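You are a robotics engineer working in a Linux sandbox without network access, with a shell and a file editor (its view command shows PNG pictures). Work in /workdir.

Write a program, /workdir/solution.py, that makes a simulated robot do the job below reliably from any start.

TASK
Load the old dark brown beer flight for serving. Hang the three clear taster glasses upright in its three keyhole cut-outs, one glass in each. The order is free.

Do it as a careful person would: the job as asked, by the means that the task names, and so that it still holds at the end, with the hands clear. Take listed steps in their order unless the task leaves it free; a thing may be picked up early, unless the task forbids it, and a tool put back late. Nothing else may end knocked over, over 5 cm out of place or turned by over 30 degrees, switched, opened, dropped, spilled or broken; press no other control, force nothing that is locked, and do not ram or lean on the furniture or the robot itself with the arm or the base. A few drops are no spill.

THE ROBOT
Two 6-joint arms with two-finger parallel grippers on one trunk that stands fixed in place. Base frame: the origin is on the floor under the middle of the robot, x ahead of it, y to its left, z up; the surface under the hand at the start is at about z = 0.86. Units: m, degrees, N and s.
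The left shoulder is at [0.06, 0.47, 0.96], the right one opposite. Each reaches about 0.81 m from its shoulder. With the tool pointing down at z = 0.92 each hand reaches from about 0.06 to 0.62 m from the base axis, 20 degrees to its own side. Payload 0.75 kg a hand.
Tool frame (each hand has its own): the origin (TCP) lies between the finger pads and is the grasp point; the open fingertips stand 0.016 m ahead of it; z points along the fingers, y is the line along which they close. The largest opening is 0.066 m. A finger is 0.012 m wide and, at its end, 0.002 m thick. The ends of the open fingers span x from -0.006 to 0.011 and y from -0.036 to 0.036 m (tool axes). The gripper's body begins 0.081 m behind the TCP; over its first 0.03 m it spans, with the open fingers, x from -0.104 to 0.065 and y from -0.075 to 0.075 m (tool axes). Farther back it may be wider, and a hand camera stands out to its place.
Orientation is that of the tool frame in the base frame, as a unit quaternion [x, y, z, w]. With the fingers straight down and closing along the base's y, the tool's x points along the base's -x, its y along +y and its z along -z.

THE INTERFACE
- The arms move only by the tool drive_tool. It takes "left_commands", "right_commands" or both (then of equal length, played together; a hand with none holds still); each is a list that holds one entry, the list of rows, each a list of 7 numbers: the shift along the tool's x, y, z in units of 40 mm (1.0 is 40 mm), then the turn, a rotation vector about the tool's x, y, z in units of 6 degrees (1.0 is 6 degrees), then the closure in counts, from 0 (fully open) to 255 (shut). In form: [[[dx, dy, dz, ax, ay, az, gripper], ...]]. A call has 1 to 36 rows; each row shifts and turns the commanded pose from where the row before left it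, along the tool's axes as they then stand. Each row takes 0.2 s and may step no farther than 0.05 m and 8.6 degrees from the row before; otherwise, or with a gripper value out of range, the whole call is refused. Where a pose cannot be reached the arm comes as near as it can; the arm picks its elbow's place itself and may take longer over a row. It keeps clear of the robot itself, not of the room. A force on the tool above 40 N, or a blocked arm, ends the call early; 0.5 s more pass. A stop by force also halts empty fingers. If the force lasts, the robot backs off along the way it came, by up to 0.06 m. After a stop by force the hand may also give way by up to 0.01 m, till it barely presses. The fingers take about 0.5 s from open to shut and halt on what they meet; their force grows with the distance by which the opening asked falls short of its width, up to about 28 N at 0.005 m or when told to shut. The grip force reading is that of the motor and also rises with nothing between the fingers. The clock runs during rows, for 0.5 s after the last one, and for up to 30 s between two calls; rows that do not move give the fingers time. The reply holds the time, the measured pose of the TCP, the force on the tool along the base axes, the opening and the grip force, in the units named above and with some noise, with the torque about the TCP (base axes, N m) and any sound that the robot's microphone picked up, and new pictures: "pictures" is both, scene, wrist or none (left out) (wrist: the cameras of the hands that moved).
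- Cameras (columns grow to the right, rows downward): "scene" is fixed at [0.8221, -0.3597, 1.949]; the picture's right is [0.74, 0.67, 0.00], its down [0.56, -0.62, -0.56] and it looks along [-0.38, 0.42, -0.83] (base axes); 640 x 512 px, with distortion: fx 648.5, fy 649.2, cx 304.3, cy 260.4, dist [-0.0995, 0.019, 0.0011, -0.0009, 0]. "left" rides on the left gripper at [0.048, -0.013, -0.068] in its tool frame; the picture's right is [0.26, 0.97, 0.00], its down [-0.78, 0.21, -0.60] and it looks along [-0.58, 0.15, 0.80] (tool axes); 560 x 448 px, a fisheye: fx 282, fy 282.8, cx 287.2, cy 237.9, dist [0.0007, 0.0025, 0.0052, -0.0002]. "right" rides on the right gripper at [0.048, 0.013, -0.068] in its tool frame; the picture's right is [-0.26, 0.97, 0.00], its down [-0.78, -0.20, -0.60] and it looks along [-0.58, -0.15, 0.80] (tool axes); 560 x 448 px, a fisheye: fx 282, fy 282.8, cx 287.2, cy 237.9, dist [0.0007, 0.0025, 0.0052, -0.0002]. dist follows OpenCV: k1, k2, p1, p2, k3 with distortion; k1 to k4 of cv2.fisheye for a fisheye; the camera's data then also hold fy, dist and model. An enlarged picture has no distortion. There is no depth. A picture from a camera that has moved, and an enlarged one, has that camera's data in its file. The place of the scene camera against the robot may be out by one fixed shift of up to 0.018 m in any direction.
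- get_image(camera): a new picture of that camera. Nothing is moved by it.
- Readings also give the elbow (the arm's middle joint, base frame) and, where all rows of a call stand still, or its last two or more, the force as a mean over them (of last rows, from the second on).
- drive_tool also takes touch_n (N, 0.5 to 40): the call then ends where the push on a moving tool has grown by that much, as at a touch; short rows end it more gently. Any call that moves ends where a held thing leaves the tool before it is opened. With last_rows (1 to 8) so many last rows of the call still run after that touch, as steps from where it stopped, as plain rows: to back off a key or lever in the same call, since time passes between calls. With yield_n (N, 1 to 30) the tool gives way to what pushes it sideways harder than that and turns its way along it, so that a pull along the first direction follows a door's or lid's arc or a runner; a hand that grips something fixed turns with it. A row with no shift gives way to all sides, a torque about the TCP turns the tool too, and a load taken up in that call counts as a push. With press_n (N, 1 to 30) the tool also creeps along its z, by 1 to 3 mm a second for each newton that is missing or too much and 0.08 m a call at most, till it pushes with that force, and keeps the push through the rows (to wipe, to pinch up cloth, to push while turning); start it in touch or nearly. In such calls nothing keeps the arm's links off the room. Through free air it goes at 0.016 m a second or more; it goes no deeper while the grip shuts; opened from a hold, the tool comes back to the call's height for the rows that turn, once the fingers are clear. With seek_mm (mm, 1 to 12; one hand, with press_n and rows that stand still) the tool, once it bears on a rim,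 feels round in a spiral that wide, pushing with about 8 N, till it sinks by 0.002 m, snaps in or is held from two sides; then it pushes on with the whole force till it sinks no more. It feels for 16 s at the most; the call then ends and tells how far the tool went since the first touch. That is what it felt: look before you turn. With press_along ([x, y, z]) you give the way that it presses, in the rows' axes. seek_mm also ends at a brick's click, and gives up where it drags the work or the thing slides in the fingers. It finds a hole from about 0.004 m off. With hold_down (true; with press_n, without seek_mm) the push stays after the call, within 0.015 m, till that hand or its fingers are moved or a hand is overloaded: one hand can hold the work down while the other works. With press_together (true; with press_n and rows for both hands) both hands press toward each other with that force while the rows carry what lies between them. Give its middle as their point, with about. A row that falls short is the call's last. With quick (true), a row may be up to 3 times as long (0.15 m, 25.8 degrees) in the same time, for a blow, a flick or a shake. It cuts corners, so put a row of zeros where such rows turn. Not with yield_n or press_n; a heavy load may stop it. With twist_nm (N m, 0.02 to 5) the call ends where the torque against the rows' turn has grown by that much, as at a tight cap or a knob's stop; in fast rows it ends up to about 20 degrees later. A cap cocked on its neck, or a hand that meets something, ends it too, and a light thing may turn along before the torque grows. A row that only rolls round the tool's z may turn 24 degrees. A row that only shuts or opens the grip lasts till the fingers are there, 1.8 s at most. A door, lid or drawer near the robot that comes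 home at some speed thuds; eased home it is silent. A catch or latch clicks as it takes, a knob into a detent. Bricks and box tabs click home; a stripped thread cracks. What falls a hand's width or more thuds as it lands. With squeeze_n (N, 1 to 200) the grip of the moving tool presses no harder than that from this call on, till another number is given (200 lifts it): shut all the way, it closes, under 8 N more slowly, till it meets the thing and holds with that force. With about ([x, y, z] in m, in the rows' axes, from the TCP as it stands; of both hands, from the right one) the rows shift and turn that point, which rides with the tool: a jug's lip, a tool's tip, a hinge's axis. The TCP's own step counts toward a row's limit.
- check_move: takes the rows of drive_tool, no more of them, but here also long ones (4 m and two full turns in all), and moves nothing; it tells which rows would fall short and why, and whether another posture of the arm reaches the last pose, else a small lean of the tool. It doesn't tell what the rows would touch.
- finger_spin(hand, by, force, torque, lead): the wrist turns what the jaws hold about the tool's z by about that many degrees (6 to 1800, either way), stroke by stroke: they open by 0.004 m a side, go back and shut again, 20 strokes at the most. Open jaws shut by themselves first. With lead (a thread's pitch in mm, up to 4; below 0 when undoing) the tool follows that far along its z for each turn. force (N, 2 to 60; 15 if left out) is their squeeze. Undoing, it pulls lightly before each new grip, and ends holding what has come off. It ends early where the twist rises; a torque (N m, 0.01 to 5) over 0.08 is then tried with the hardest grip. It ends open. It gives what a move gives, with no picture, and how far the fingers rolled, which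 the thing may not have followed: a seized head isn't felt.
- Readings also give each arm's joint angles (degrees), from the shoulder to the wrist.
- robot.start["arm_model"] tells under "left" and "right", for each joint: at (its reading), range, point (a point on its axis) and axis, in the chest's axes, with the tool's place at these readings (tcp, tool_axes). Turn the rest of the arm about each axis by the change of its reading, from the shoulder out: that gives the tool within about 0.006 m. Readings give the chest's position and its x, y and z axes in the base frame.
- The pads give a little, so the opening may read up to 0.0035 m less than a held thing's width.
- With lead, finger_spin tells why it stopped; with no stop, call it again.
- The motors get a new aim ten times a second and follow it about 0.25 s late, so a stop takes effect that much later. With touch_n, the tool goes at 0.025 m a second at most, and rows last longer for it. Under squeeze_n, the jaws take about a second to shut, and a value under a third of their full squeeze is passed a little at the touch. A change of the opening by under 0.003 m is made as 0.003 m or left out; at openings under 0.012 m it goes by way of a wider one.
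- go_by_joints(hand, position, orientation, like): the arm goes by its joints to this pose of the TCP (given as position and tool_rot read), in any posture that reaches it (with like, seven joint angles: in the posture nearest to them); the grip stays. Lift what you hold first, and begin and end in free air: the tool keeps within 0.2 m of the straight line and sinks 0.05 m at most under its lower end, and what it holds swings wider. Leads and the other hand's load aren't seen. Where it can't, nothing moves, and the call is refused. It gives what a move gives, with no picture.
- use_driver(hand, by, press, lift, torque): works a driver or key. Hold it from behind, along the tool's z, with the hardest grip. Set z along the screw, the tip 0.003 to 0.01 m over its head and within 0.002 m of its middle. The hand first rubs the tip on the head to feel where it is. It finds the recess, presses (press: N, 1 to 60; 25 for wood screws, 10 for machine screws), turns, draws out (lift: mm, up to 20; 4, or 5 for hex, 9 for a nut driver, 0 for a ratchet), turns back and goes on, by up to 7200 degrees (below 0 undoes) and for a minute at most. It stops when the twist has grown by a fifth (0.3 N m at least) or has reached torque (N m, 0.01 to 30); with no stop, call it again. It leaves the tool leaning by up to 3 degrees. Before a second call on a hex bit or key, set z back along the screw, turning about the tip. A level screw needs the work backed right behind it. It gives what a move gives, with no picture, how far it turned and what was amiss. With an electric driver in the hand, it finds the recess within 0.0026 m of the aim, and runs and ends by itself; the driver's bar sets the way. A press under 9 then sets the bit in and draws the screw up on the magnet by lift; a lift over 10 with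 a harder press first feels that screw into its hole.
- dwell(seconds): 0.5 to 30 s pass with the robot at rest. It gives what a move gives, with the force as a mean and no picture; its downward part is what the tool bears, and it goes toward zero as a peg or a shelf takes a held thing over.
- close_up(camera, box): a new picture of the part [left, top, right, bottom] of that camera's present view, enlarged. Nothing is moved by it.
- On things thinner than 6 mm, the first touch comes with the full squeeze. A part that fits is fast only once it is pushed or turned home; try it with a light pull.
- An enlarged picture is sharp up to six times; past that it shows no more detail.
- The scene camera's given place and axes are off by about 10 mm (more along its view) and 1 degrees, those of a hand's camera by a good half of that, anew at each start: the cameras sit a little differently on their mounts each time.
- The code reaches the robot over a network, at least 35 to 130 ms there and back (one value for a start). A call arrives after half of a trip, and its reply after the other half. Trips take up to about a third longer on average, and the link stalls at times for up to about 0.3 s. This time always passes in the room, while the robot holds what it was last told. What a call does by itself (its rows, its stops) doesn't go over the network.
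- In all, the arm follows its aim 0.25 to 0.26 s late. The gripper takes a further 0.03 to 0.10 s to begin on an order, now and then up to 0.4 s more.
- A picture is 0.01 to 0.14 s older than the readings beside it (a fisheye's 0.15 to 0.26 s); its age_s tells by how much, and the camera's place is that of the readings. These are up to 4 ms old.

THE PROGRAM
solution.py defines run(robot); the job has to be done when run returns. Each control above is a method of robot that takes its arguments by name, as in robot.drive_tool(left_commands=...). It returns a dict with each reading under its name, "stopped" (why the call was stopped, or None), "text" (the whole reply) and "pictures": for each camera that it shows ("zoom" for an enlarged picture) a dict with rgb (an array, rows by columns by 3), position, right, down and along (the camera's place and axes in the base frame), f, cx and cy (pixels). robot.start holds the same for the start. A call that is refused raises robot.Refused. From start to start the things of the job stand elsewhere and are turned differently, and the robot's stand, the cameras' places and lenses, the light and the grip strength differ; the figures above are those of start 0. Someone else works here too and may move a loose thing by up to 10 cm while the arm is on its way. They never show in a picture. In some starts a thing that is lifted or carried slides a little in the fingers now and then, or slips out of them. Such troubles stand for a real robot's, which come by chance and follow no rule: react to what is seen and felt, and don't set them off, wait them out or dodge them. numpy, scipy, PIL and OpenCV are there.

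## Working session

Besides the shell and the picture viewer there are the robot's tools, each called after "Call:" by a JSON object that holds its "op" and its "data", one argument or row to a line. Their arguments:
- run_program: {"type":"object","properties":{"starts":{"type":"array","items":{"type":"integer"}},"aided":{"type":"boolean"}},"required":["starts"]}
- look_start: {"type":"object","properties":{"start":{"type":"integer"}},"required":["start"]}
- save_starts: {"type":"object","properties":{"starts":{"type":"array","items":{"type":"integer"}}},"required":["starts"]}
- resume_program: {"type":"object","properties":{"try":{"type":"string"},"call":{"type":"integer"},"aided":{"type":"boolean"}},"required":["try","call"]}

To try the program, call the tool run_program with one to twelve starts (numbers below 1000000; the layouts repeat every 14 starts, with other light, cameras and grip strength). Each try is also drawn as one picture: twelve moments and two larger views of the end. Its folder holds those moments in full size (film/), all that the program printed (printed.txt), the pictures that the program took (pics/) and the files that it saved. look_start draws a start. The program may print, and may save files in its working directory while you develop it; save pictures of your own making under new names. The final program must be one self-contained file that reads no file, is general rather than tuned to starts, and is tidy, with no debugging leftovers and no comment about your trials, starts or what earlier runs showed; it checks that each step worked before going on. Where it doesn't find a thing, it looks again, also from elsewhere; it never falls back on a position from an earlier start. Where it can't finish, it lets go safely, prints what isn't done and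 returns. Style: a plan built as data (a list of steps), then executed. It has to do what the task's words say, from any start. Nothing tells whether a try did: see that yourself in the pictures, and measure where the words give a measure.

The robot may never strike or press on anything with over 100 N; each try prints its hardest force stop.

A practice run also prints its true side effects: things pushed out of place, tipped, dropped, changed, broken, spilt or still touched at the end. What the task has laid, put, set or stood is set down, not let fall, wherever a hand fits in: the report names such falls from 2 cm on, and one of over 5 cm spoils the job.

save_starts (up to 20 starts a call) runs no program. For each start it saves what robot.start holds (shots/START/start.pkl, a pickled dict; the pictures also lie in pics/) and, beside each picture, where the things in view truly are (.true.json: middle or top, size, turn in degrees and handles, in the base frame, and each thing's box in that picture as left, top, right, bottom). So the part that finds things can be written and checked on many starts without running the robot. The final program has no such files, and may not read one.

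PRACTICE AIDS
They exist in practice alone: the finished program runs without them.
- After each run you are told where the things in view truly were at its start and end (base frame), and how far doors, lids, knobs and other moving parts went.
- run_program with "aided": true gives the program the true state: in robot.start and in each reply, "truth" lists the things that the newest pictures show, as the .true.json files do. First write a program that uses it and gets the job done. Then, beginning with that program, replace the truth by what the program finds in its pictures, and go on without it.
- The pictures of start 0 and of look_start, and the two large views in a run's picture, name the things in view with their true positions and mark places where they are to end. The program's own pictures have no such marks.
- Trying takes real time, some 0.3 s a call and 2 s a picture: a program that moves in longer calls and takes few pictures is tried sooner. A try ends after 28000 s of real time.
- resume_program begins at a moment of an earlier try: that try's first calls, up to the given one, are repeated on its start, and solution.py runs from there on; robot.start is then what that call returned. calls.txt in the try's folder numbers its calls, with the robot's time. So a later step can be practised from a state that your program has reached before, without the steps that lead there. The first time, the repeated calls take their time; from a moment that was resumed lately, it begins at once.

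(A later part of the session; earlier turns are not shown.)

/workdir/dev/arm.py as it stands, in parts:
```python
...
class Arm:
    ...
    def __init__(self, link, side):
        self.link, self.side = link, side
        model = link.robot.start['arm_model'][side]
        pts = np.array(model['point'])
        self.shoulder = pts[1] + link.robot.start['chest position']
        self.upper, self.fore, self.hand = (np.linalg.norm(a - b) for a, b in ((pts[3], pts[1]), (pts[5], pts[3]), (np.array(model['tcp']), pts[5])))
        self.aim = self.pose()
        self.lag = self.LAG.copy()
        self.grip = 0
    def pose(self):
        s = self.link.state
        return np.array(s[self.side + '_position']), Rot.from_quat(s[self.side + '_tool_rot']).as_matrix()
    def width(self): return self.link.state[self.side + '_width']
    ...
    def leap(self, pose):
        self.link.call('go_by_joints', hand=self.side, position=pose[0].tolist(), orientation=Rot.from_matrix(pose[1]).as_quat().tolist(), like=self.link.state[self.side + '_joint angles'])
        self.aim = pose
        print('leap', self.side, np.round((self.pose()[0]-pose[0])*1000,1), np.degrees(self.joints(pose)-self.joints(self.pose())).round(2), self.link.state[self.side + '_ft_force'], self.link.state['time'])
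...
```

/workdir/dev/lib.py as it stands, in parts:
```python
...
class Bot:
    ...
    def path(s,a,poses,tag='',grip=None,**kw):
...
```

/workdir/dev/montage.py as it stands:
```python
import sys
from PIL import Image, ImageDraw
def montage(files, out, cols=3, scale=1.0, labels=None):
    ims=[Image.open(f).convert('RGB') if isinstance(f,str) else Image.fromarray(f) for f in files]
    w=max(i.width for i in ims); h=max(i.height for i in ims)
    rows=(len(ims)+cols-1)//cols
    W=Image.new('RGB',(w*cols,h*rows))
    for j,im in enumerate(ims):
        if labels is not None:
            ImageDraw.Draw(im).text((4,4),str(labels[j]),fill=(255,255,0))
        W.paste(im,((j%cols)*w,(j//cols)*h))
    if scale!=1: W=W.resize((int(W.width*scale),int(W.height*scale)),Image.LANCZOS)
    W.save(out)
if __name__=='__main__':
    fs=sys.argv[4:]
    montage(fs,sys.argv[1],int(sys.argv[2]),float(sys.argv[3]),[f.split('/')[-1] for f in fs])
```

View /workdir/start0/pics/000_scene.png

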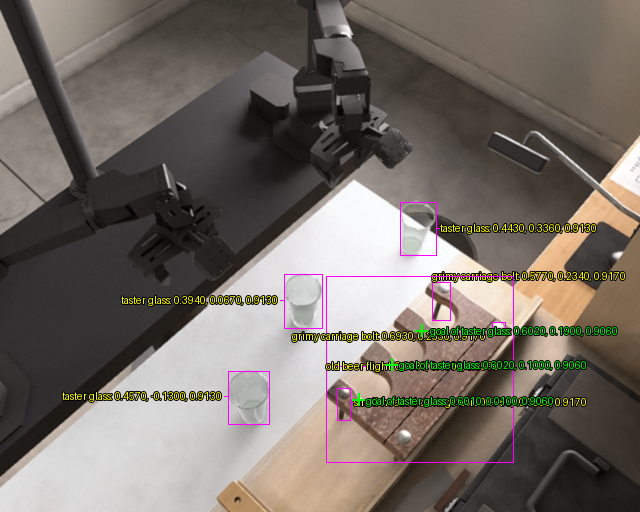

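```bash
cd /workdir; cat > dev/view3.py <<'E'
import sys; sys.path.insert(0,'dev')
from geo import *
from montage import montage
run=sys.argv[1]; n=int(sys.argv[2]); tags=sys.argv[3:]
log,tr=pickle.load(open(f'runs/{run}/log.pkl','rb'))
ims=[]
for tag in tags:
    r=[r for t,r in log if t==tag][n]; p=list(r['pictures'].values())[0]
    ims.append(p['rgb'])
montage(ims,'/tmp/m.png',3,1.0,tags)
E
python3 dev/view3.py 004_start1 1 look d2 pre near in shut face face2 over
```

```text
Traceback (most recent call last):
  File "/workdir/dev/view3.py", line 8, in <module>
    r=[r for t,r in log if t==tag][n]; p=list(r['pictures'].values())[0]
      ~~~~~~~~~~~~~~~~~~~~~~~~~~~~^^^
IndexError: list index out of range
```

View /tmp/m.png

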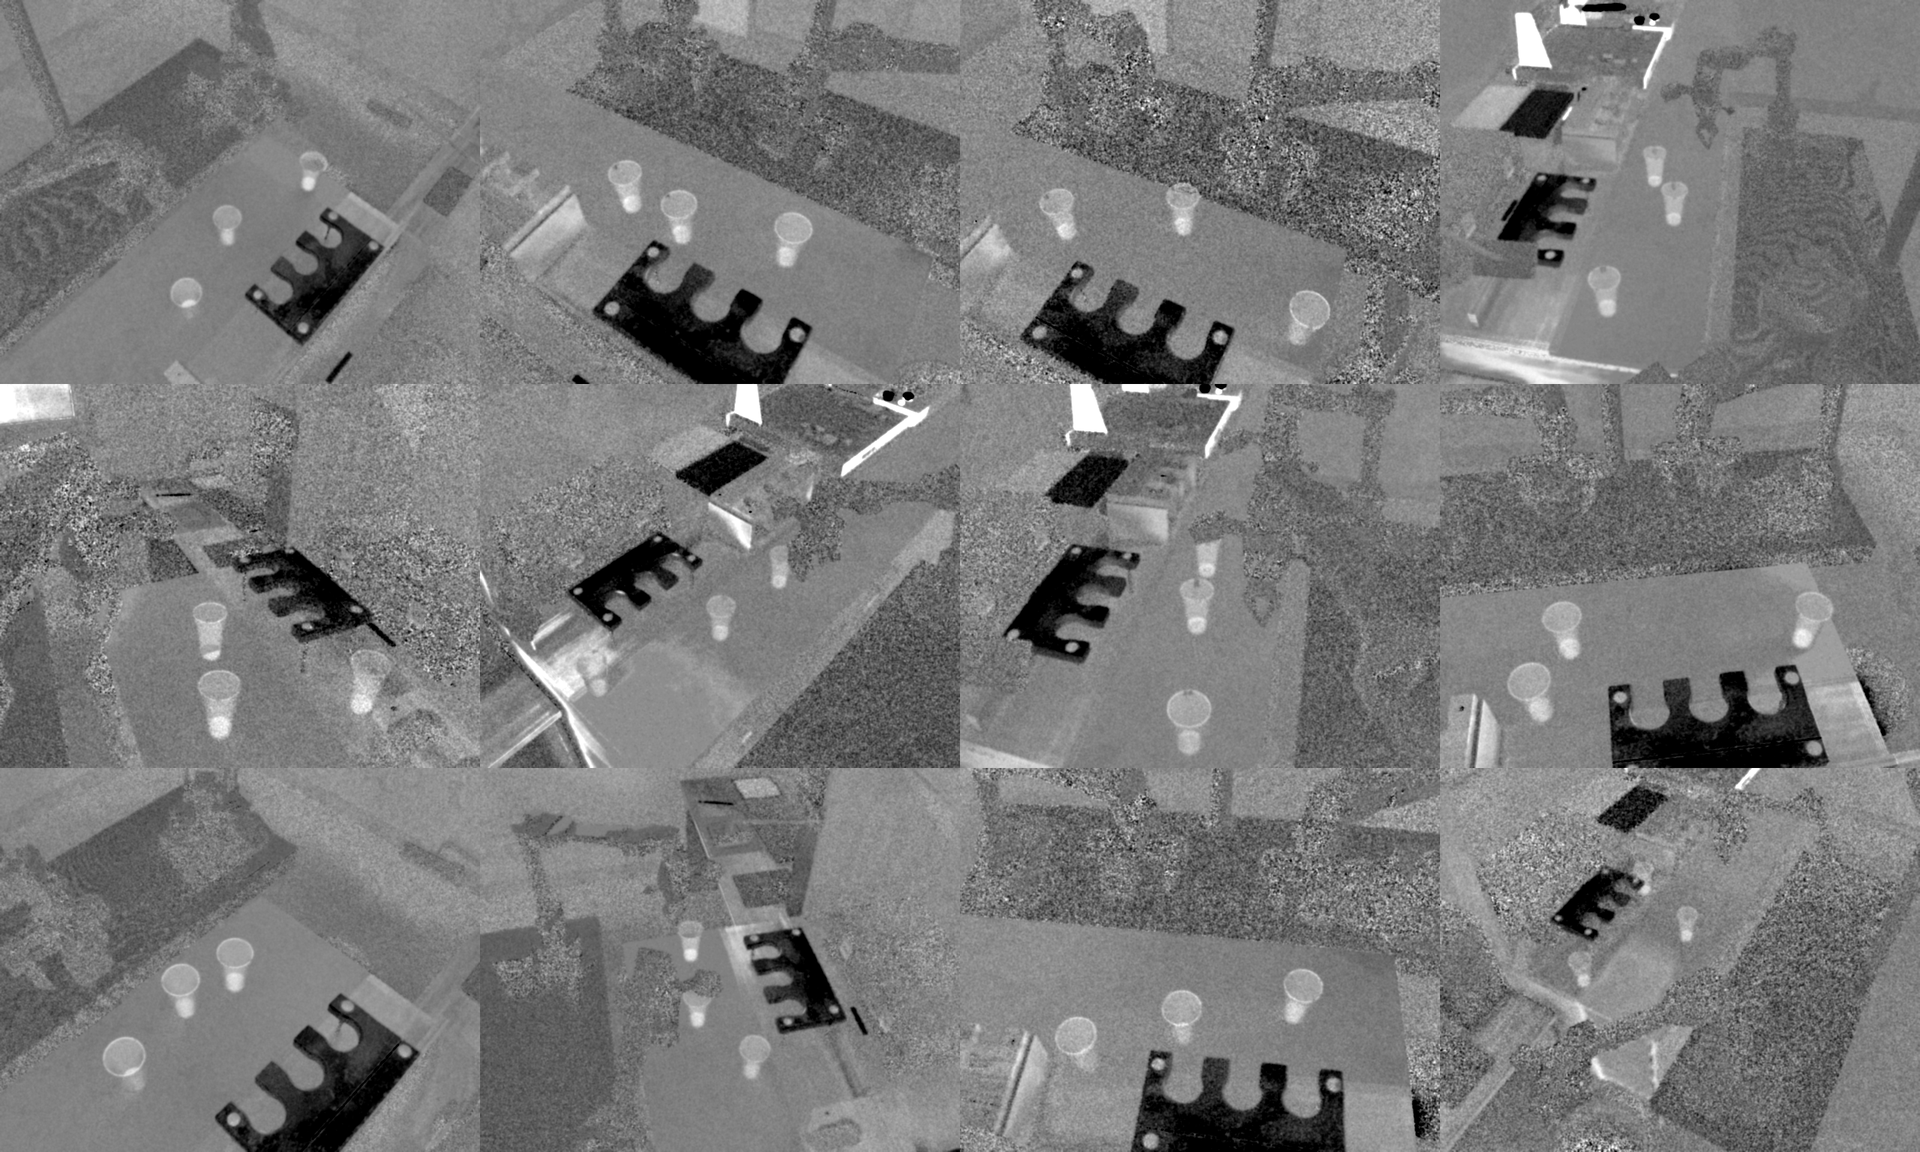

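```bash
cd /workdir; python3 - <<'E'
import pickle
for run in ('004_start1','004_start0','005_start0'):
    log,tr=pickle.load(open(f'runs/{run}/log.pkl','rb'))
    print([t for t,r in log])
E
python3 dev/view3.py 006_start0 1 look d2 pre near in shut face face2 over
```

```text
['start', 'park', 'look', 'pre', 'near', 'in', 'shut', 'lift', 'face', 'face2', 'over', 'mid', 'seat', 'open', 'back', 'check', 'after', 'look', 'pre', 'near', 'in', 'shut', 'lift', 'face', 'face2', 'over', 'mid', 'seat', 'open', 'back', 'check', 'after', 'look', 'pre', 'near', 'in', 'shut', 'lift', 'face', 'face2', 'over', 'mid', 'seat', 'open', 'back', 'check', 'after']
['start', 'park', 'look']
['start', 'park', 'look', 'stop', 'stop', 'stop', 'stop']
```

View /tmp/m.png

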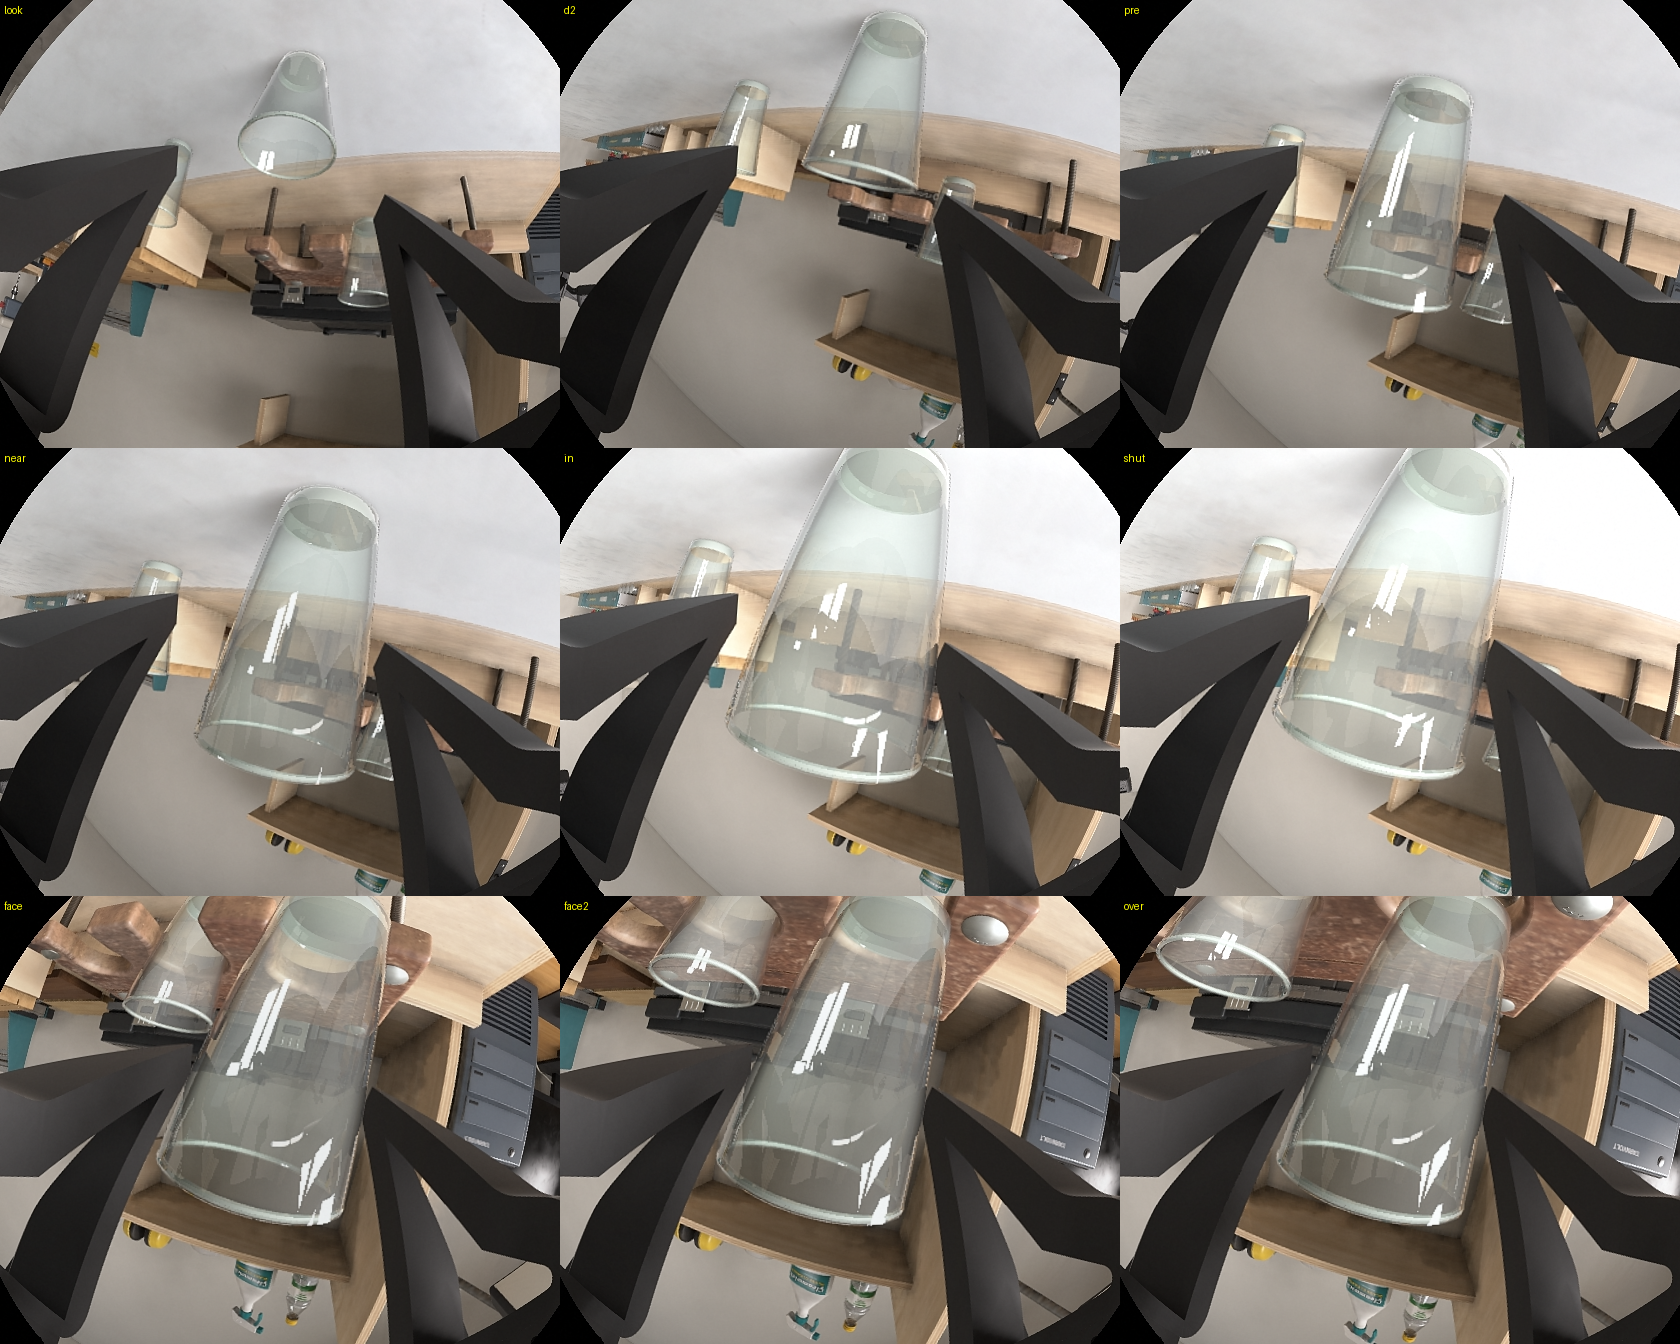

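```bash
cd /workdir; cat > dev/view3.py <<'E'
import sys; sys.path.insert(0,'dev')
from geo import *
from montage import montage
run=sys.argv[1]; n=int(sys.argv[2]); tags=sys.argv[3:]
log,tr=pickle.load(open(f'runs/{run}/log.pkl','rb'))
ims=[]
for tag in tags:
    r=[r for t,r in log if t==tag][n]; p=list(r['pictures'].values())[0]
    f=p['rgb'].astype(np.float32)
    g=(f[...,1]-0.5*(f[...,0]+f[...,2]))/(f.mean(-1)+25); g=cv2.GaussianBlur(g,(0,0),0.8)
    ims.append(np.repeat(np.clip(128+(g-np.median(g))*2000,0,255).astype(np.uint8)[...,None],3,-1))
montage(ims,'/tmp/m.png',3,1.0,tags)
E
python3 dev/view3.py 004_start1 1 look pre near shut face face2 over seat check
```

```text
(no output)
```

View /tmp/m.png

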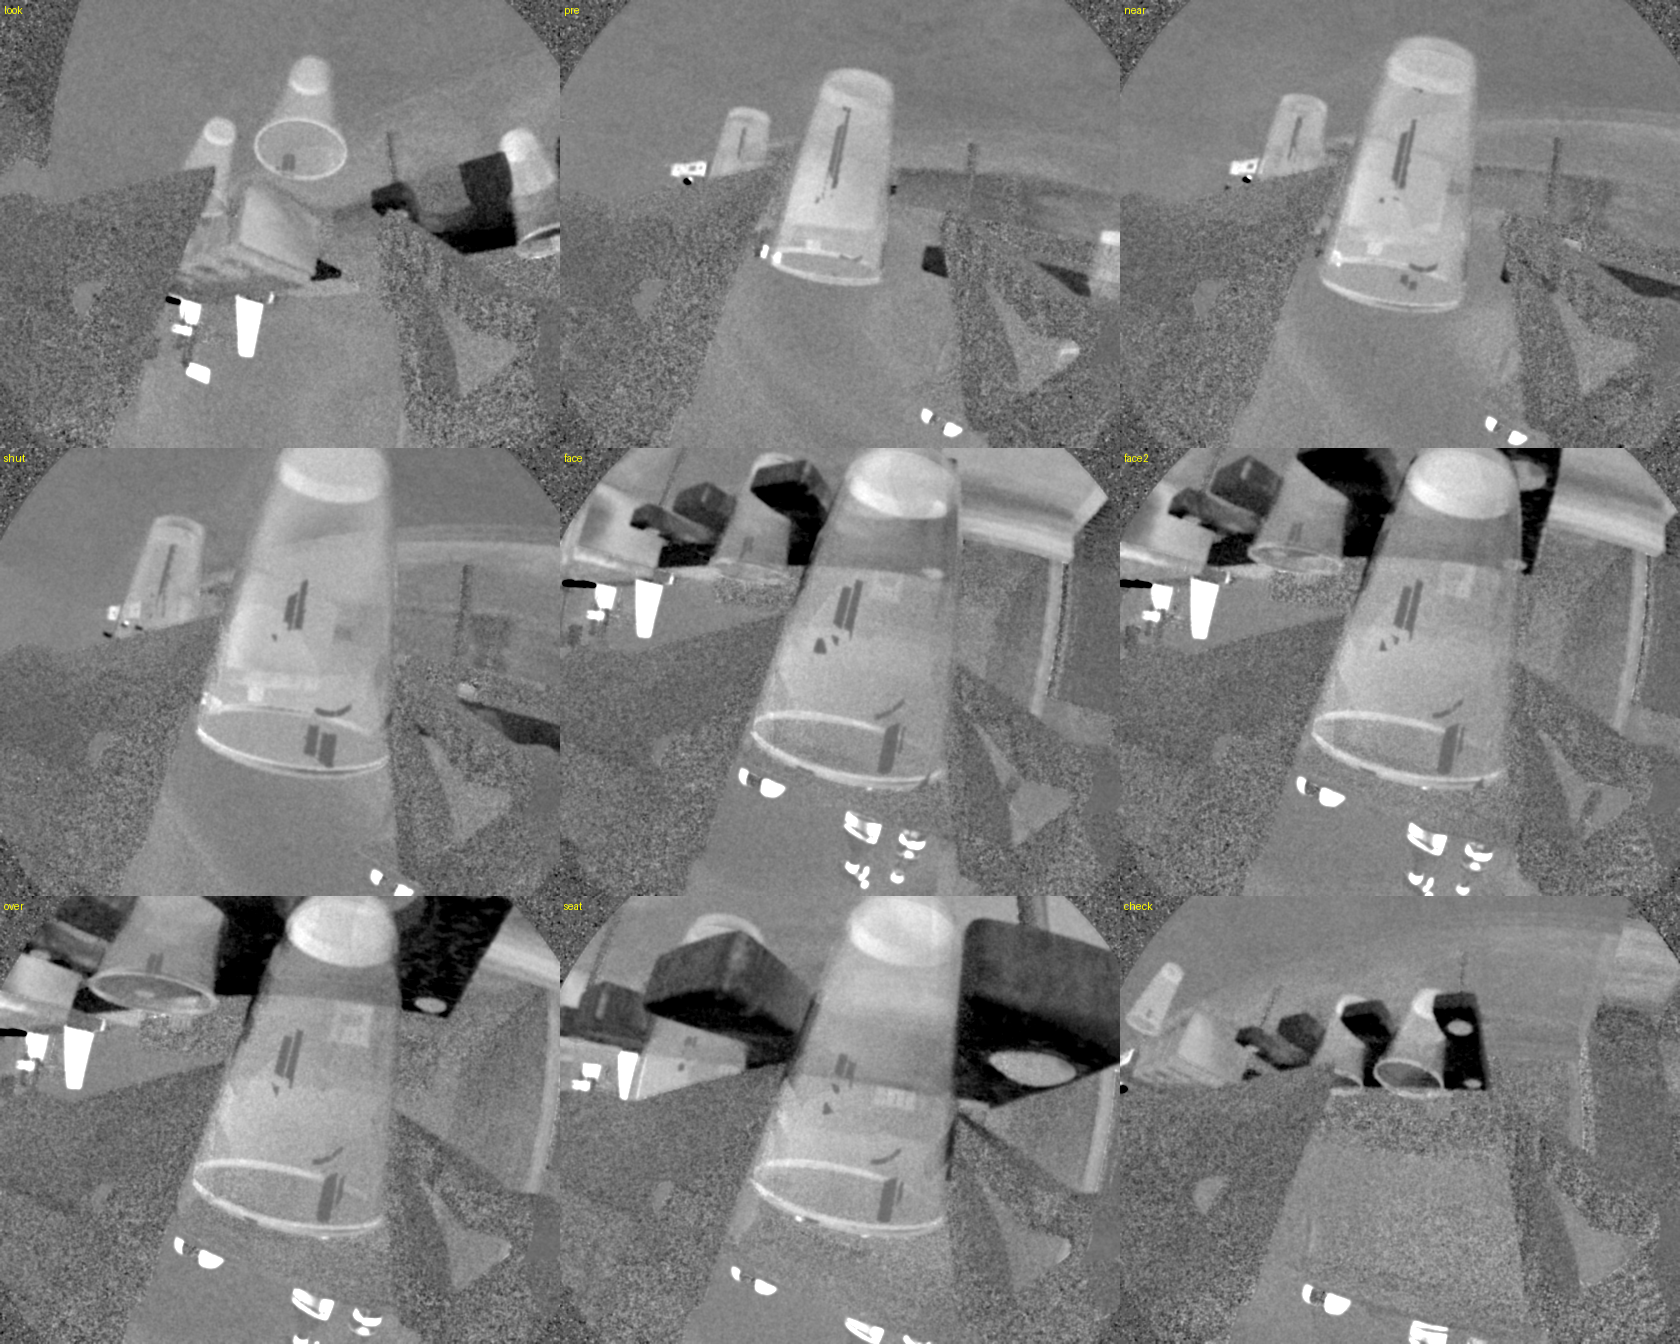

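```bash
cd /workdir; cat > dev/vis.py <<'E'
import cv2
import numpy as np
from scipy.spatial.transform import Rotation as Rot
UP = np.array([0.0, 0.0, 1.0])

def unit(v):
    return v / (np.sqrt((v * v).sum(-1, keepdims=True)) + 1e-9)

def ring(angle):
    return np.stack([np.cos(angle), np.sin(angle), 0 * angle], -1)

class View:
    def __init__(self, picture):
        self.picture = picture
        self.eye = np.array(picture['position'], float)
        self.axes = Rot.from_matrix(np.array([picture[k] for k in ('right', 'down', 'along')]).T).as_matrix()
        self.focal = picture['f']
        self.rgb = rgb = picture['rgb'].astype(np.float32)
        self.layers = {('green', 0): (rgb[..., 1] - 0.5 * (rgb[..., 0] + rgb[..., 2])) / (rgb.mean(-1) + 25),
                       ('light', 0): np.log(rgb.mean(-1) + 25)}

    def project(self, q):
        x, y, z = q[..., 0], q[..., 1], q[..., 2]
        c, k = self.picture, [float(v) for v in self.picture.get('dist', np.zeros(5))]
        if c.get('model') == 'fisheye':
            r = np.hypot(x, y) + 1e-9
            t = np.arctan2(r, z)
            t2 = t * t
            gain = t * (1 + t2 * (k[0] + t2 * (k[1] + t2 * (k[2] + t2 * k[3])))) / r
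            x, y = x * gain, y * gain
        else:
            x, y = x / np.maximum(z, 0.01), y / np.maximum(z, 0.01)
            r2 = x * x + y * y
            gain = 1 + r2 * (k[0] + r2 * (k[1] + r2 * k[4]))
            x, y = (x * gain + 2 * k[2] * x * y + k[3] * (r2 + 2 * x * x), y * gain + 2 * k[3] * x * y + k[2] * (r2 + 2 * y * y))
        return x * c['f'] + c['cx'], y * c.get('fy', c['f']) + c['cy']

    def pixels(self, points):
        return np.stack(self.project((points - self.eye) @ self.axes), -1)

    def read(self, layer, blur, q):
        if (layer, blur) not in self.layers:
            self.layers[layer, blur] = cv2.GaussianBlur(self.layers[layer, 0], (0, 0), blur)
        u, v = self.project(q)
        return cv2.remap(self.layers[layer, blur], u.astype(np.float32), v.astype(np.float32), cv2.INTER_LINEAR, borderValue=np.nan)

def across(points, tangent, outward, eye):
    n = unit(np.cross(tangent, points - eye))
    return n * np.sign((n * outward).sum(-1, keepdims=True))

class Glass:
    layer, contrast = 'green', 0.015
    RIM, RIM_Z, BEAD = 0.0318, 0.1038, 0.0012
    WALL0, TAPER = 0.0205, 0.10
    BASE, BASE_Z, BASE0 = 0.0207, 0.009, 0.0205
    def probes(self, eye, gap):
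        """eye (N,1,3); gap: angle. Returns pairs of points: brighter, darker."""
        f = np.float32
        az = np.arctan2(eye[..., 1], eye[..., 0])
        flat = np.hypot(eye[..., 0], eye[..., 1])
        turn = np.linspace(0, 2 * np.pi, 20, endpoint=False, dtype=f)
        out = ring(az + turn)
        along = np.stack([-out[..., 1], out[..., 0], out[..., 2]], -1)
        up = UP.astype(f)
        rim = out * self.RIM + self.RIM_Z * up
        n_rim = across(rim, along, out, eye)
        graze = np.arccos(np.clip((self.WALL0 + self.TAPER * eye[..., 2]) / flat, -1, 1))
        h = np.tile(np.linspace(0.015, 0.095, 8, dtype=f), 2)[:, None]
        side = ring(az + graze * np.repeat(f([-1, 1]), 8))
        wall = side * (self.WALL0 + self.TAPER * h) + h * up
        n_wall = across(wall, side * self.TAPER + up, side, eye)
        near = (np.cos(turn) > np.cos(graze))[..., None]
        above = (eye[..., 2:] > 0)
        base = out * np.where(near == above, f(self.BASE0), f(self.BASE)) + np.where(near == above, f(0), f(self.BASE_Z)) * up
        n_base = across(base, along, out, eye)
        d = gap * np.linalg.norm(eye - 0.05 * up, axis=-1, keepdims=True)
        bright = np.concatenate([rim, rim, wall - d * n_wall, base - d * n_base], 1)
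        dark = np.concatenate([rim + (d + self.BEAD) * n_rim, rim - (d + self.BEAD) * n_rim, wall + d * n_wall, base + d * n_base], 1)
        return bright, dark

class Flight:
    layer, contrast = 'green', 0.03
    FRONT, BACK, HALF, THICK, FILLET = -0.049, 0.111, 0.150, 0.020, 0.003
    HOLES, HOLE, SLOT = (0.09, 0.0, -0.09), 0.029, 0.025
    BOLTS = ((-0.027, -0.133), (-0.025, 0.135), (0.091, 0.133), (0.089, -0.125))
    def __init__(self):
        P, O = [], []
        def edge(a, b, normal, n):
            for t in (np.arange(n) + 0.5) / n:
                P.append([a[0] + t * (b[0] - a[0]), a[1] + t * (b[1] - a[1]), 0]); O.append([*normal, 0])
        edge((self.BACK, -self.HALF), (self.BACK, self.HALF), (1, 0), 12)
        cuts = [self.HALF] + [y + s * self.SLOT for y in self.HOLES for s in (1, -1)] + [-self.HALF]
        for a, b in zip(cuts[::2], cuts[1::2]):
            edge((self.FRONT, a), (self.FRONT, b), (-1, 0), 4)
        for s in (1, -1):
            edge((self.FRONT, s * self.HALF), (self.BACK, s * self.HALF), (0, s), 10)
            for y in self.HOLES:
                edge((self.FRONT, y + s * self.SLOT), (-0.017, y + s * self.SLOT), (0, -s), 3)
        for y in self.HOLES:
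            for o in ring(np.radians(np.linspace(-100, 100, 8))):
                P.append(o * self.HOLE + [0, y, 0]); O.append(-o)
        self.out = np.float32(O)
        self.core = np.float32(P) - self.FILLET * self.out
        self.head_out = np.float32(np.tile(ring(np.arange(6) * np.pi / 3), (4, 1)))
        self.head = np.float32(np.repeat(np.c_[self.BOLTS, np.zeros(4)], 6, 0) + 0.0105 * self.head_out + 0.001 * UP)
    def probes(self, eye, gap):
        up = UP.astype(np.float32)
        facing = ((eye - self.core) * self.out).sum(-1, keepdims=True) > 0
        core = self.core - np.where(facing, np.float32(self.THICK - self.FILLET), np.float32(self.FILLET)) * up
        n = across(core, np.cross(up, self.out), self.out, eye)
        d = gap * np.linalg.norm(core - eye, axis=-1, keepdims=True)
        m = across(self.head, np.cross(up, self.head_out), self.head_out, eye)
        e = np.minimum(gap * np.linalg.norm(self.head - eye, axis=-1, keepdims=True), 0.004)
        return (np.concatenate([core + (self.FILLET + d) * n, self.head - e * m], 1),
                np.concatenate([core + (self.FILLET - d) * n, self.head + e * m], 1))

def votes(view, shape, p, R, gap):
    eye = np.einsum('nij,ni->nj', R, view.eye - p)[:, None].astype(np.float32)
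    to_camera = (R.transpose(0, 2, 1) @ view.axes).astype(np.float32)
    bright, dark = (view.read(shape.layer, 0.6 * gap, (x - eye) @ to_camera) for x in shape.probes(eye, gap / view.focal))
    return np.nan_to_num(np.tanh((bright - dark) / shape.contrast))

def fit(view, shape, pose, spread, gaps=(12, 8, 5, 3, 2), seed=0, first=3000, rounds=5, size=300, pull=0.004):
    """spread: (k,6) rows are independent one-sigma twists (shift, turn about the origin)."""
    rng = np.random.default_rng(seed)
    def poses(x):
        t = x @ spread
        return pose[0] + t[:, :3], Rot.from_rotvec(t[:, 3:]).as_matrix() @ pose[1]
    x = rng.normal(size=(first, len(spread))); x[0] = 0
    for gap in np.repeat(gaps, rounds):
        score = votes(view, shape, *poses(x), float(gap)).mean(1)
        order = np.argsort(pull * (x * x).sum(1) - score)[:size // 8]
        best, top = x[order], score[order[0]]
        a, b, c = (best[rng.integers(len(best), size=size)] for _ in range(3))
        x = np.r_[best, a + 0.6 * (b - c) + 0.002 * gap * rng.normal(size=a.shape)]
    p, R = poses(best[:1])
    return (p[0], R[0]), top
E
cat > dev/t1.py <<'E'
import sys,time,pickle; sys.path.insert(0,'dev')
from vis import *
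from montage import montage
np.set_printoptions(precision=1,suppress=True,linewidth=200)
def spread(view,p,xy=0.01,tilt=3,shift=0.005,yaw=0):
    S=[np.r_[np.cross(e,p-view.eye),e]*np.radians(tilt) for e in np.eye(3)]+[np.r_[e*shift,0,0,0] for e in np.eye(3)]
    S+= [np.r_[e*xy,0,0,0] for e in np.eye(3)[:2]]+[np.r_[0,0,0,0,0,np.radians(yaw)]]
    return np.linalg.qr(np.array(S))[1]
def draw(view,shape,pose,im=None,gap=2):
    if im is None:
        g=cv2.GaussianBlur(view.layers['green',0],(0,0),0.8)
        im=np.repeat(np.clip(128+(g-np.median(g))*2000,0,255).astype(np.uint8)[...,None],3,-1)
    eye=((view.eye-pose[0])@pose[1])[None,None].astype(np.float32)
    b,d=shape.probes(eye,0.0)
    v=votes(view,shape,pose[0][None],pose[1][None],gap)[0]
    for uv,s in zip(view.pixels(((b+d)[0]/2)@pose[1].T+pose[0]),v):
        if np.abs(uv).max()<3000: cv2.circle(im,tuple(np.round(uv*16).astype(int)),20,(0,255,0) if s>0.4 else (255,0,0),-1,cv2.LINE_AA,4)
    return im
if __name__=='__main__':
    G=Glass(); ims=[]; lab=[]
    run=sys.argv[1]; side=None
    log,tr=pickle.load(open(f'runs/{run}/log.pkl','rb'))
    for tag,r in log:
        if tag not in ('look','d1','d2','d3','pre','near','in'): continue
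        side,p=list(r['pictures'].items())[0]; v=View(p)
        tcp=np.array(r[side+'_position'])
        t=min([t for t in r['truth'] if 'glass' in t['name']],key=lambda t:np.linalg.norm(np.array(t['centre'])-tcp))
        foot=np.array([*t['centre'][:2],0.86]); out=[]
        for seed in range(3):
            t0=time.time(); pose,s=fit(v,G,(foot,np.eye(3)),spread(v,foot),seed=seed); t0=time.time()-t0
            out.append(f"{(pose[0]+0.084*pose[1][:,2]-foot-0.084*UP)*1000} {np.degrees(pose[1][:2,2])} {s:.2f}")
        print(f'{tag:5s}',side,' | '.join(out),f'{t0:.2f}s',r[side+'_joint angles'][4:])
        if tag in('look','pre','near','in'): ims.append(draw(v,G,pose)); lab.append(tag)
    montage(ims,'/tmp/m.png',4,0.85,lab)
E
python3 dev/t1.py 006_start0; python3 dev/t1.py 004_start1
```

```text
look  left [-7.9  1.7 -4.2] [ 0.3 -0.8] 0.68 | [-7.4  1.8 -4.5] [ 0.4 -0.4] 0.66 | [-7.2  1.7 -4.9] [ 0.4 -0.6] 0.66 0.09s [-17.6, 58.2, 36.8]
d1    left [ 3.9  6.4 -3.9] [-1.6 -1.1] 0.60 | [ 0.4  5.7 -2.4] [-1.1 -0.7] 0.64 | [ 4.   6.3 -3.8] [-1.5 -0.5] 0.60 0.09s [-76.1, 37.1, 97.4]
d2    left [17.4  7.8 -7.6] [ 4.1 -0.8] 0.45 | [ 26.8   7.6 -11.2] [ 6.7 -1.1] 0.47 | [24.2  8.8 -9.4] [ 5.3 -0.7] 0.45 0.09s [-85.0, 35.9, 108.8]
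d3    left [2.3 5.5 1.2] [-1.8 -0.5] 0.73 | [2.2 5.6 1.1] [-2.1 -0.4] 0.74 | [2.8 5.8 1.1] [-2.  -0.2] 0.73 0.09s [-94.6, 35.6, 120.0]
pre   left [2.4 3.5 2.3] [-0.8 -0.2] 0.58 | [2.2 3.5 2.2] [-0.9 -0.1] 0.58 | [2.1 3.4 2.2] [-0.9  0.1] 0.58 0.09s [-109.4, 36.3, 136.0]
near  left [2.4 3.3 2.5] [-0.7 -0.3] 0.54 | [2.6 3.4 2.6] [-0.7 -0.3] 0.54 | [2.5 3.4 2.6] [-0.7 -0.3] 0.54 0.08s [-114.8, 31.7, 137.4]
in    left [1.9 0.9 1.5] [-0.8 -1.9] 0.48 | [1.9 1.3 1.3] [-1.3 -1.6] 0.47 | [1.9 0.9 1.5] [-0.9 -1.8] 0.48 0.09s [-113.7, 28.5, 133.1]
look  left [-4.9  9.1 -5.2] [-0.  -0.4] 0.67 | [-4.8  9.1 -5.4] [-0.1 -1.2] 0.67 | [-4.7  8.9 -5.7] [-0.1 -0.8] 0.66 0.09s [-15.1, 58.7, 31.3]
d1    left [ 8.9  7.1 -4. ] [-1.1 -0.5] 0.56 | [ 7.6  7.7 -3.6] [-1.  -0.4] 0.58 | [ 7.3  7.8 -3.4] [-1.  -0.4] 0.59 0.08s [-79.4, 28.2, 96.0]
d2    left [ 9.7  6.6 -1.1] [0.7 0.7] 0.53 | [ 9.   6.5 -1.2] [-0.4 -0.1] 0.63 | [12.   5.4 -1.6] [ 0.1 -0.1] 0.54 0.09s [-89.7, 27.7, 107.7]
d3    left [4.9 6.7 1.7] [-2.6 -0. ] 0.64 | [3.9 7.2 1.7] [-2.7  0. ] 0.65 | [4.8 6.8 1.7] [-2.7 -0.2] 0.64 0.08s [-99.6, 28.6, 118.9]
pre   left [4.3 5.4 2.6] [-1.1 -0.3] 0.52 | [4.8 5.  2.9] [-0.5 -0.5] 0.50 | [4.4 4.8 2.8] [-1.2 -0.2] 0.51 0.09s [-111.4, 28.9, 131.1]
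near  left [3.3 4.4 1.5] [-1.  -0.3] 0.50 | [3.7 4.3 1.7] [-0.9 -0.4] 0.49 | [3.7 4.2 1.8] [-1.1 -0.5] 0.49 0.09s [-110.2, 25.8, 127.9]
in    left [4.4 4.3 1.1] [-0.6 -1.6] 0.43 | [4.6 4.3 1.2] [-0.5 -1.8] 0.42 | [4.4 4.3 1.2] [-0.5 -1.6] 0.43 0.09s [-104.7, 24.3, 120.3]
look  right [5.1 5.7 1. ] [-2.2 -0.8] 0.61 | [5.1 5.8 0.9] [-1.8 -0.5] 0.60 | [4.1 5.4 2.1] [-2.3 -0.6] 0.62 0.09s [-15.3, 57.5, 31.6]
d1    right [ 4.3 17.8  1.2] [-2.2 -2.4] 0.50 | [ 4.3 17.8  1.1] [-2.6 -1.7] 0.49 | [ 4.1 17.4  1.1] [-2.  -1.8] 0.49 0.08s [-88.5, 28.8, 105.2]
d2    right [ 9.3 18.9  1.1] [-1.3  2.4] 0.38 | [ 6.2 19.2  1.4] [-2.   1.3] 0.47 | [15.4 20.8 -2.9] [4.8 2.2] 0.58 0.09s [-98.7, 29.0, 116.5]
d3    right [-5.5 13.7  1.6] [-1.8 -2.3] 0.52 | [-5.3 14.   1.6] [-1.7 -2.2] 0.52 | [-5.5 13.8  1.6] [-1.7 -2.5] 0.52 0.09s [-107.0, 31.4, 126.6]
pre   right [-4.8 15.6  1.8] [0.2 0.4] 0.43 | [-4.5 15.8  1.9] [0.6 0.1] 0.44 | [-4.6 15.6  1.9] [0.6 0.1] 0.44 0.09s [-117.4, 31.6, 137.4]
near  right [-4.5 13.4  2.6] [ 2.5 -1.8] 0.49 | [-4.7 13.4  2.4] [ 2.1 -1.9] 0.48 | [-4.6 13.   2.4] [ 2.3 -1.8] 0.49 0.08s [-117.6, 29.3, 135.5]
in    right [-5.3 12.5  1.7] [ 0.9 -0.7] 0.49 | [-5.1 12.6  1.8] [ 0.9 -0.7] 0.49 | [-5.4 12.4  1.7] [ 0.8 -0.8] 0.49 0.09s [-113.2, 25.7, 128.5]
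look  left [10.9  1.2 -8.8] [0.3 0.2] 0.68 | [10.9  1.2 -8.7] [0.2 0.2] 0.68 | [10.9  1.2 -8.7] [0.3 0.1] 0.68 0.09s [0.2, 54.0, 0.5]
pre   left [11.9 -6.3 -3.9] [ 2.6 -0. ] 0.50 | [11.6 -6.3 -3.9] [2.7 0.1] 0.50 | [11.7 -6.2 -3.9] [ 2.6 -0. ] 0.50 0.09s [-0.1, -19.5, 0.0]
near  left [ 9.2 -6.4 -3.6] [2.7 0.7] 0.54 | [ 9.2 -6.4 -3.6] [2.7 0.6] 0.54 | [ 9.3 -6.3 -3.6] [2.8 0.5] 0.54 0.09s [-0.1, -20.3, -0.3]
in    left [ 9.8 -6.  -2.7] [3.8 1.4] 0.51 | [10.1 -5.9 -2.6] [3.6 1.2] 0.51 | [ 9.8 -5.7 -2.6] [3.7 1.1] 0.51 0.09s [0.3, -17.5, -0.3]
look  left [11.2 -0.2 -8.6] [ 0.5 -0.1] 0.65 | [11.1 -0.2 -8.6] [ 0.4 -0.2] 0.65 | [11.2 -0.1 -8.5] [0.3 0. ] 0.65 0.09s [-0.1, 58.1, 0.5]
pre   left [13.  -8.7 -4.3] [5.2 0.6] 0.49 | [12.8 -8.4 -4.4] [5.3 0.7] 0.50 | [12.7 -8.1 -4.3] [5.1 0.6] 0.49 0.09s [0.1, -11.1, -0.3]
near  left [ 8.6 -6.7 -4.1] [1.7 0.9] 0.47 | [ 8.9 -7.  -4. ] [1.9 0.7] 0.46 | [ 8.8 -6.9 -4. ] [1.9 0.7] 0.46 0.09s [-1.9, -8.4, 1.7]
in    left [ 8.7 -6.7 -2.5] [3.5 0.8] 0.34 | [ 8.8 -6.7 -2.4] [3.5 0.8] 0.34 | [ 8.7 -6.6 -2.5] [3.5 0.8] 0.34 0.09s [2.4, -4.1, -2.2]
look  right [-1.1 -6.9 -2.1] [ 0.9 -0.4] 0.64 | [-0.8 -7.  -2.3] [0.6 0.2] 0.65 | [-1.2 -7.3 -2.1] [0.2 0. ] 0.65 0.09s [0.3, 53.5, 0.0]
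pre   right [ 1.4 -7.1 -1.9] [2.  0.7] 0.49 | [ 1.3 -7.8 -1.9] [2.1 0.5] 0.49 | [ 1.2 -7.2 -2.1] [1.8 0.8] 0.49 0.09s [-0.1, -19.4, 0.4]
near  right [ 0.2 -7.1 -1.8] [2.3 0.2] 0.51 | [ 2.  -8.2 -1.2] [3.3 0.4] 0.50 | [ 2.1 -8.1 -1.2] [3.2 0.4] 0.50 0.09s [-0.5, -17.7, 0.3]
in    right [-0.2 -8.9 -1.1] [1.3 0.8] 0.57 | [-0.2 -8.9 -1.1] [1.3 0.8] 0.57 | [-0.1 -8.9 -1.1] [1.4 0.8] 0.57 0.09s [-0.4, -14.3, 0.2]
```

View /tmp/m.png

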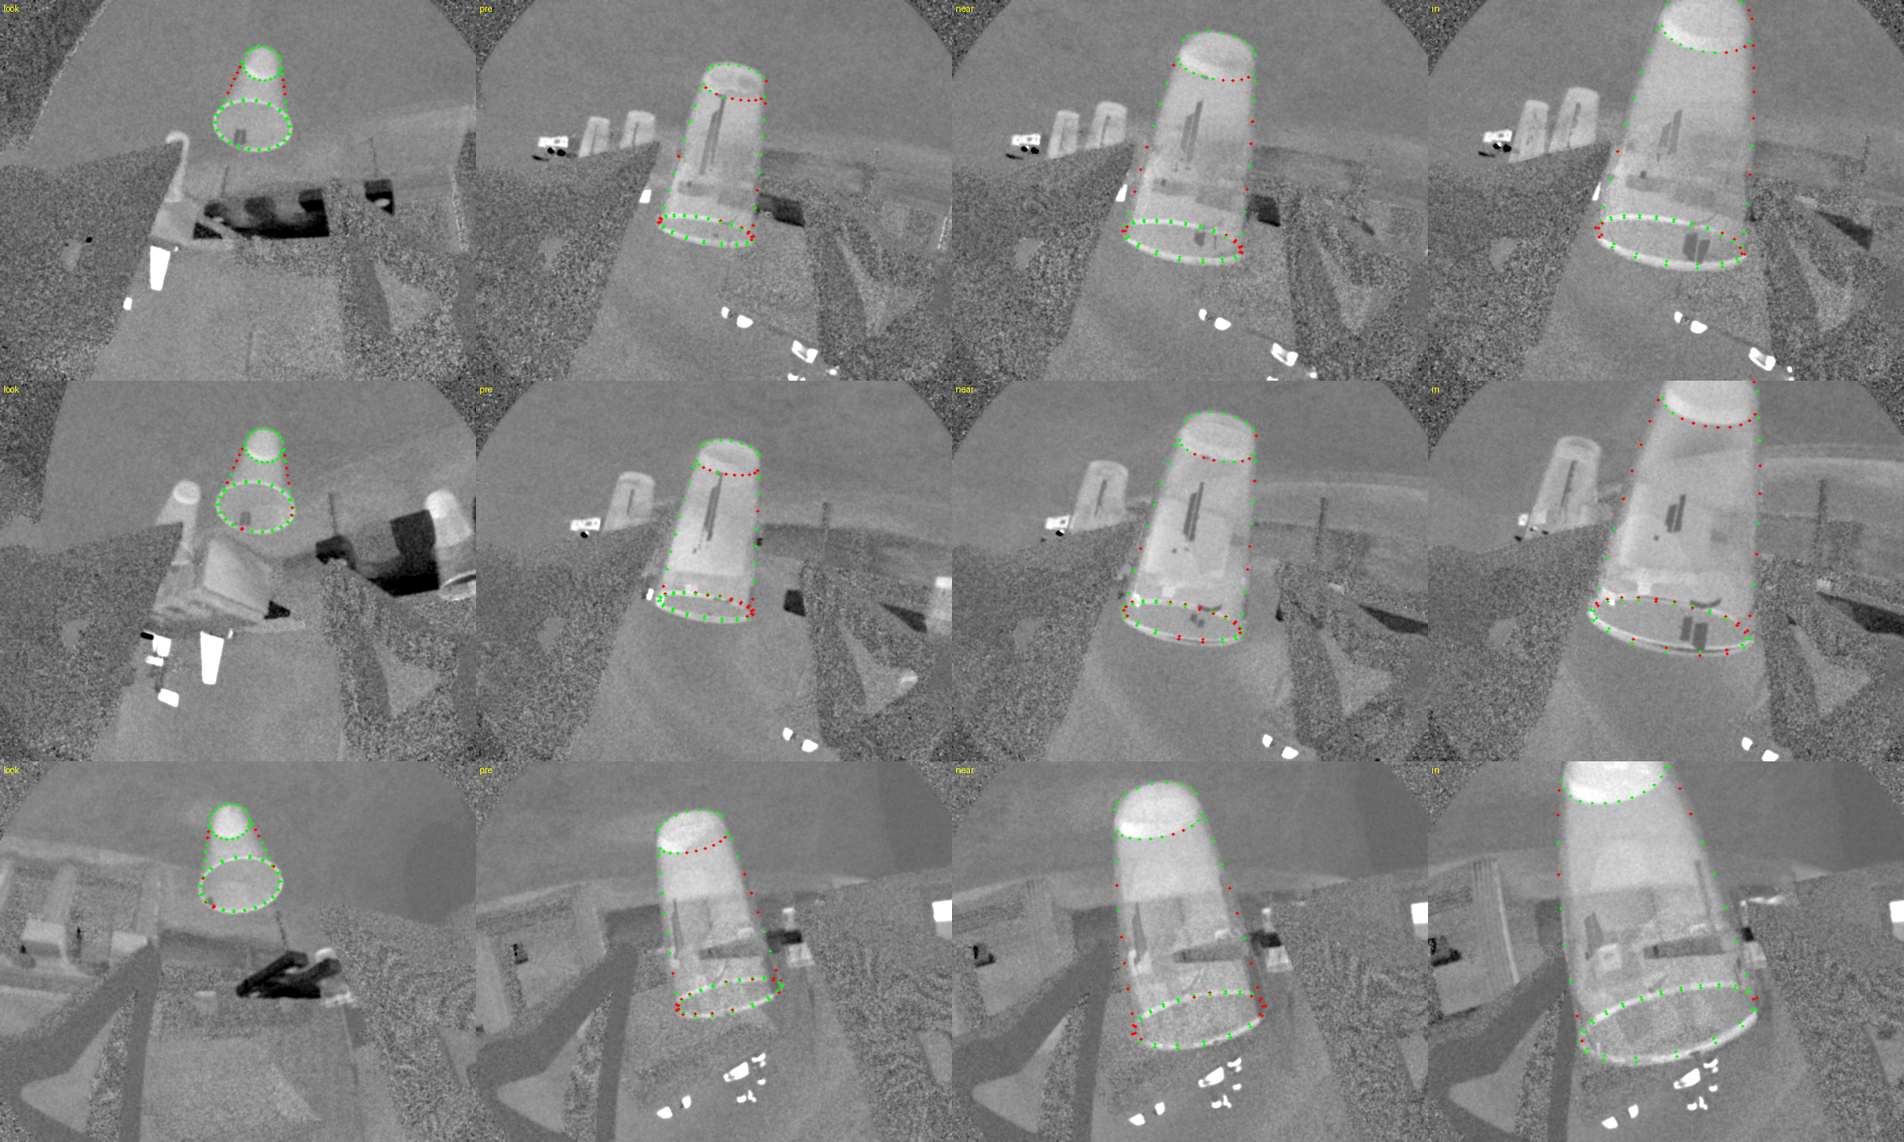

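```bash
cd /workdir; cat > dev/t2.py <<'E'
from t1 import *
G=Glass(); ims=[]
for run,n in (('004_start1',2),('006_start0',0)):
    log,tr=pickle.load(open(f'runs/{run}/log.pkl','rb'))
    r=[r for t,r in log if t=='near'][n]
    side,p=list(r['pictures'].items())[0]; v=View(p)
    tcp=np.array(r[side+'_position'])
    t=min([t for t in r['truth'] if 'glass' in t['name']],key=lambda t:np.linalg.norm(np.array(t['centre'])-tcp))
    foot=np.array([*t['centre'][:2],0.86])
    pose,s=fit(v,G,(foot,np.eye(3)),spread(v,foot))
    # resample on the plane through the axis, facing the camera
    a=pose[1][:,2]; u=unit(v.eye-pose[0]-a*((v.eye-pose[0])@a)); w=np.cross(a,u)
    Y,Z=np.meshgrid(np.arange(-0.045,0.045,1/6000),np.arange(0.135,-0.025,-1/6000))
    uv=v.pixels(pose[0]+Y[...,None]*w+Z[...,None]*a).astype(np.float32)
    g=cv2.GaussianBlur(v.layers['green',0],(0,0),0.6)
    g=np.repeat(np.clip(100+(g-np.median(g))*2500,0,255).astype(np.uint8)[...,None],3,-1)
    for im in (p['rgb'],g): ims.append(cv2.remap(im,uv[...,0],uv[...,1],cv2.INTER_CUBIC))
    print((v.eye-pose[0])@pose[1]*1000)
montage(ims,'/tmp/m.png',4,0.9)
E
cd /workdir && PYTHONPATH=dev python3 dev/t2.py
```

```text
Traceback (most recent call last):
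  File "/workdir/dev/t2.py", line 1, in <module>
    from t1 import *
  File "/workdir/dev/t1.py", line 2, in <module>
    from vis import *
  File "/workdir/dev/vis.py", line 1, in <module>
    import cv2
ModuleNotFoundError: No module named 'cv2'
```

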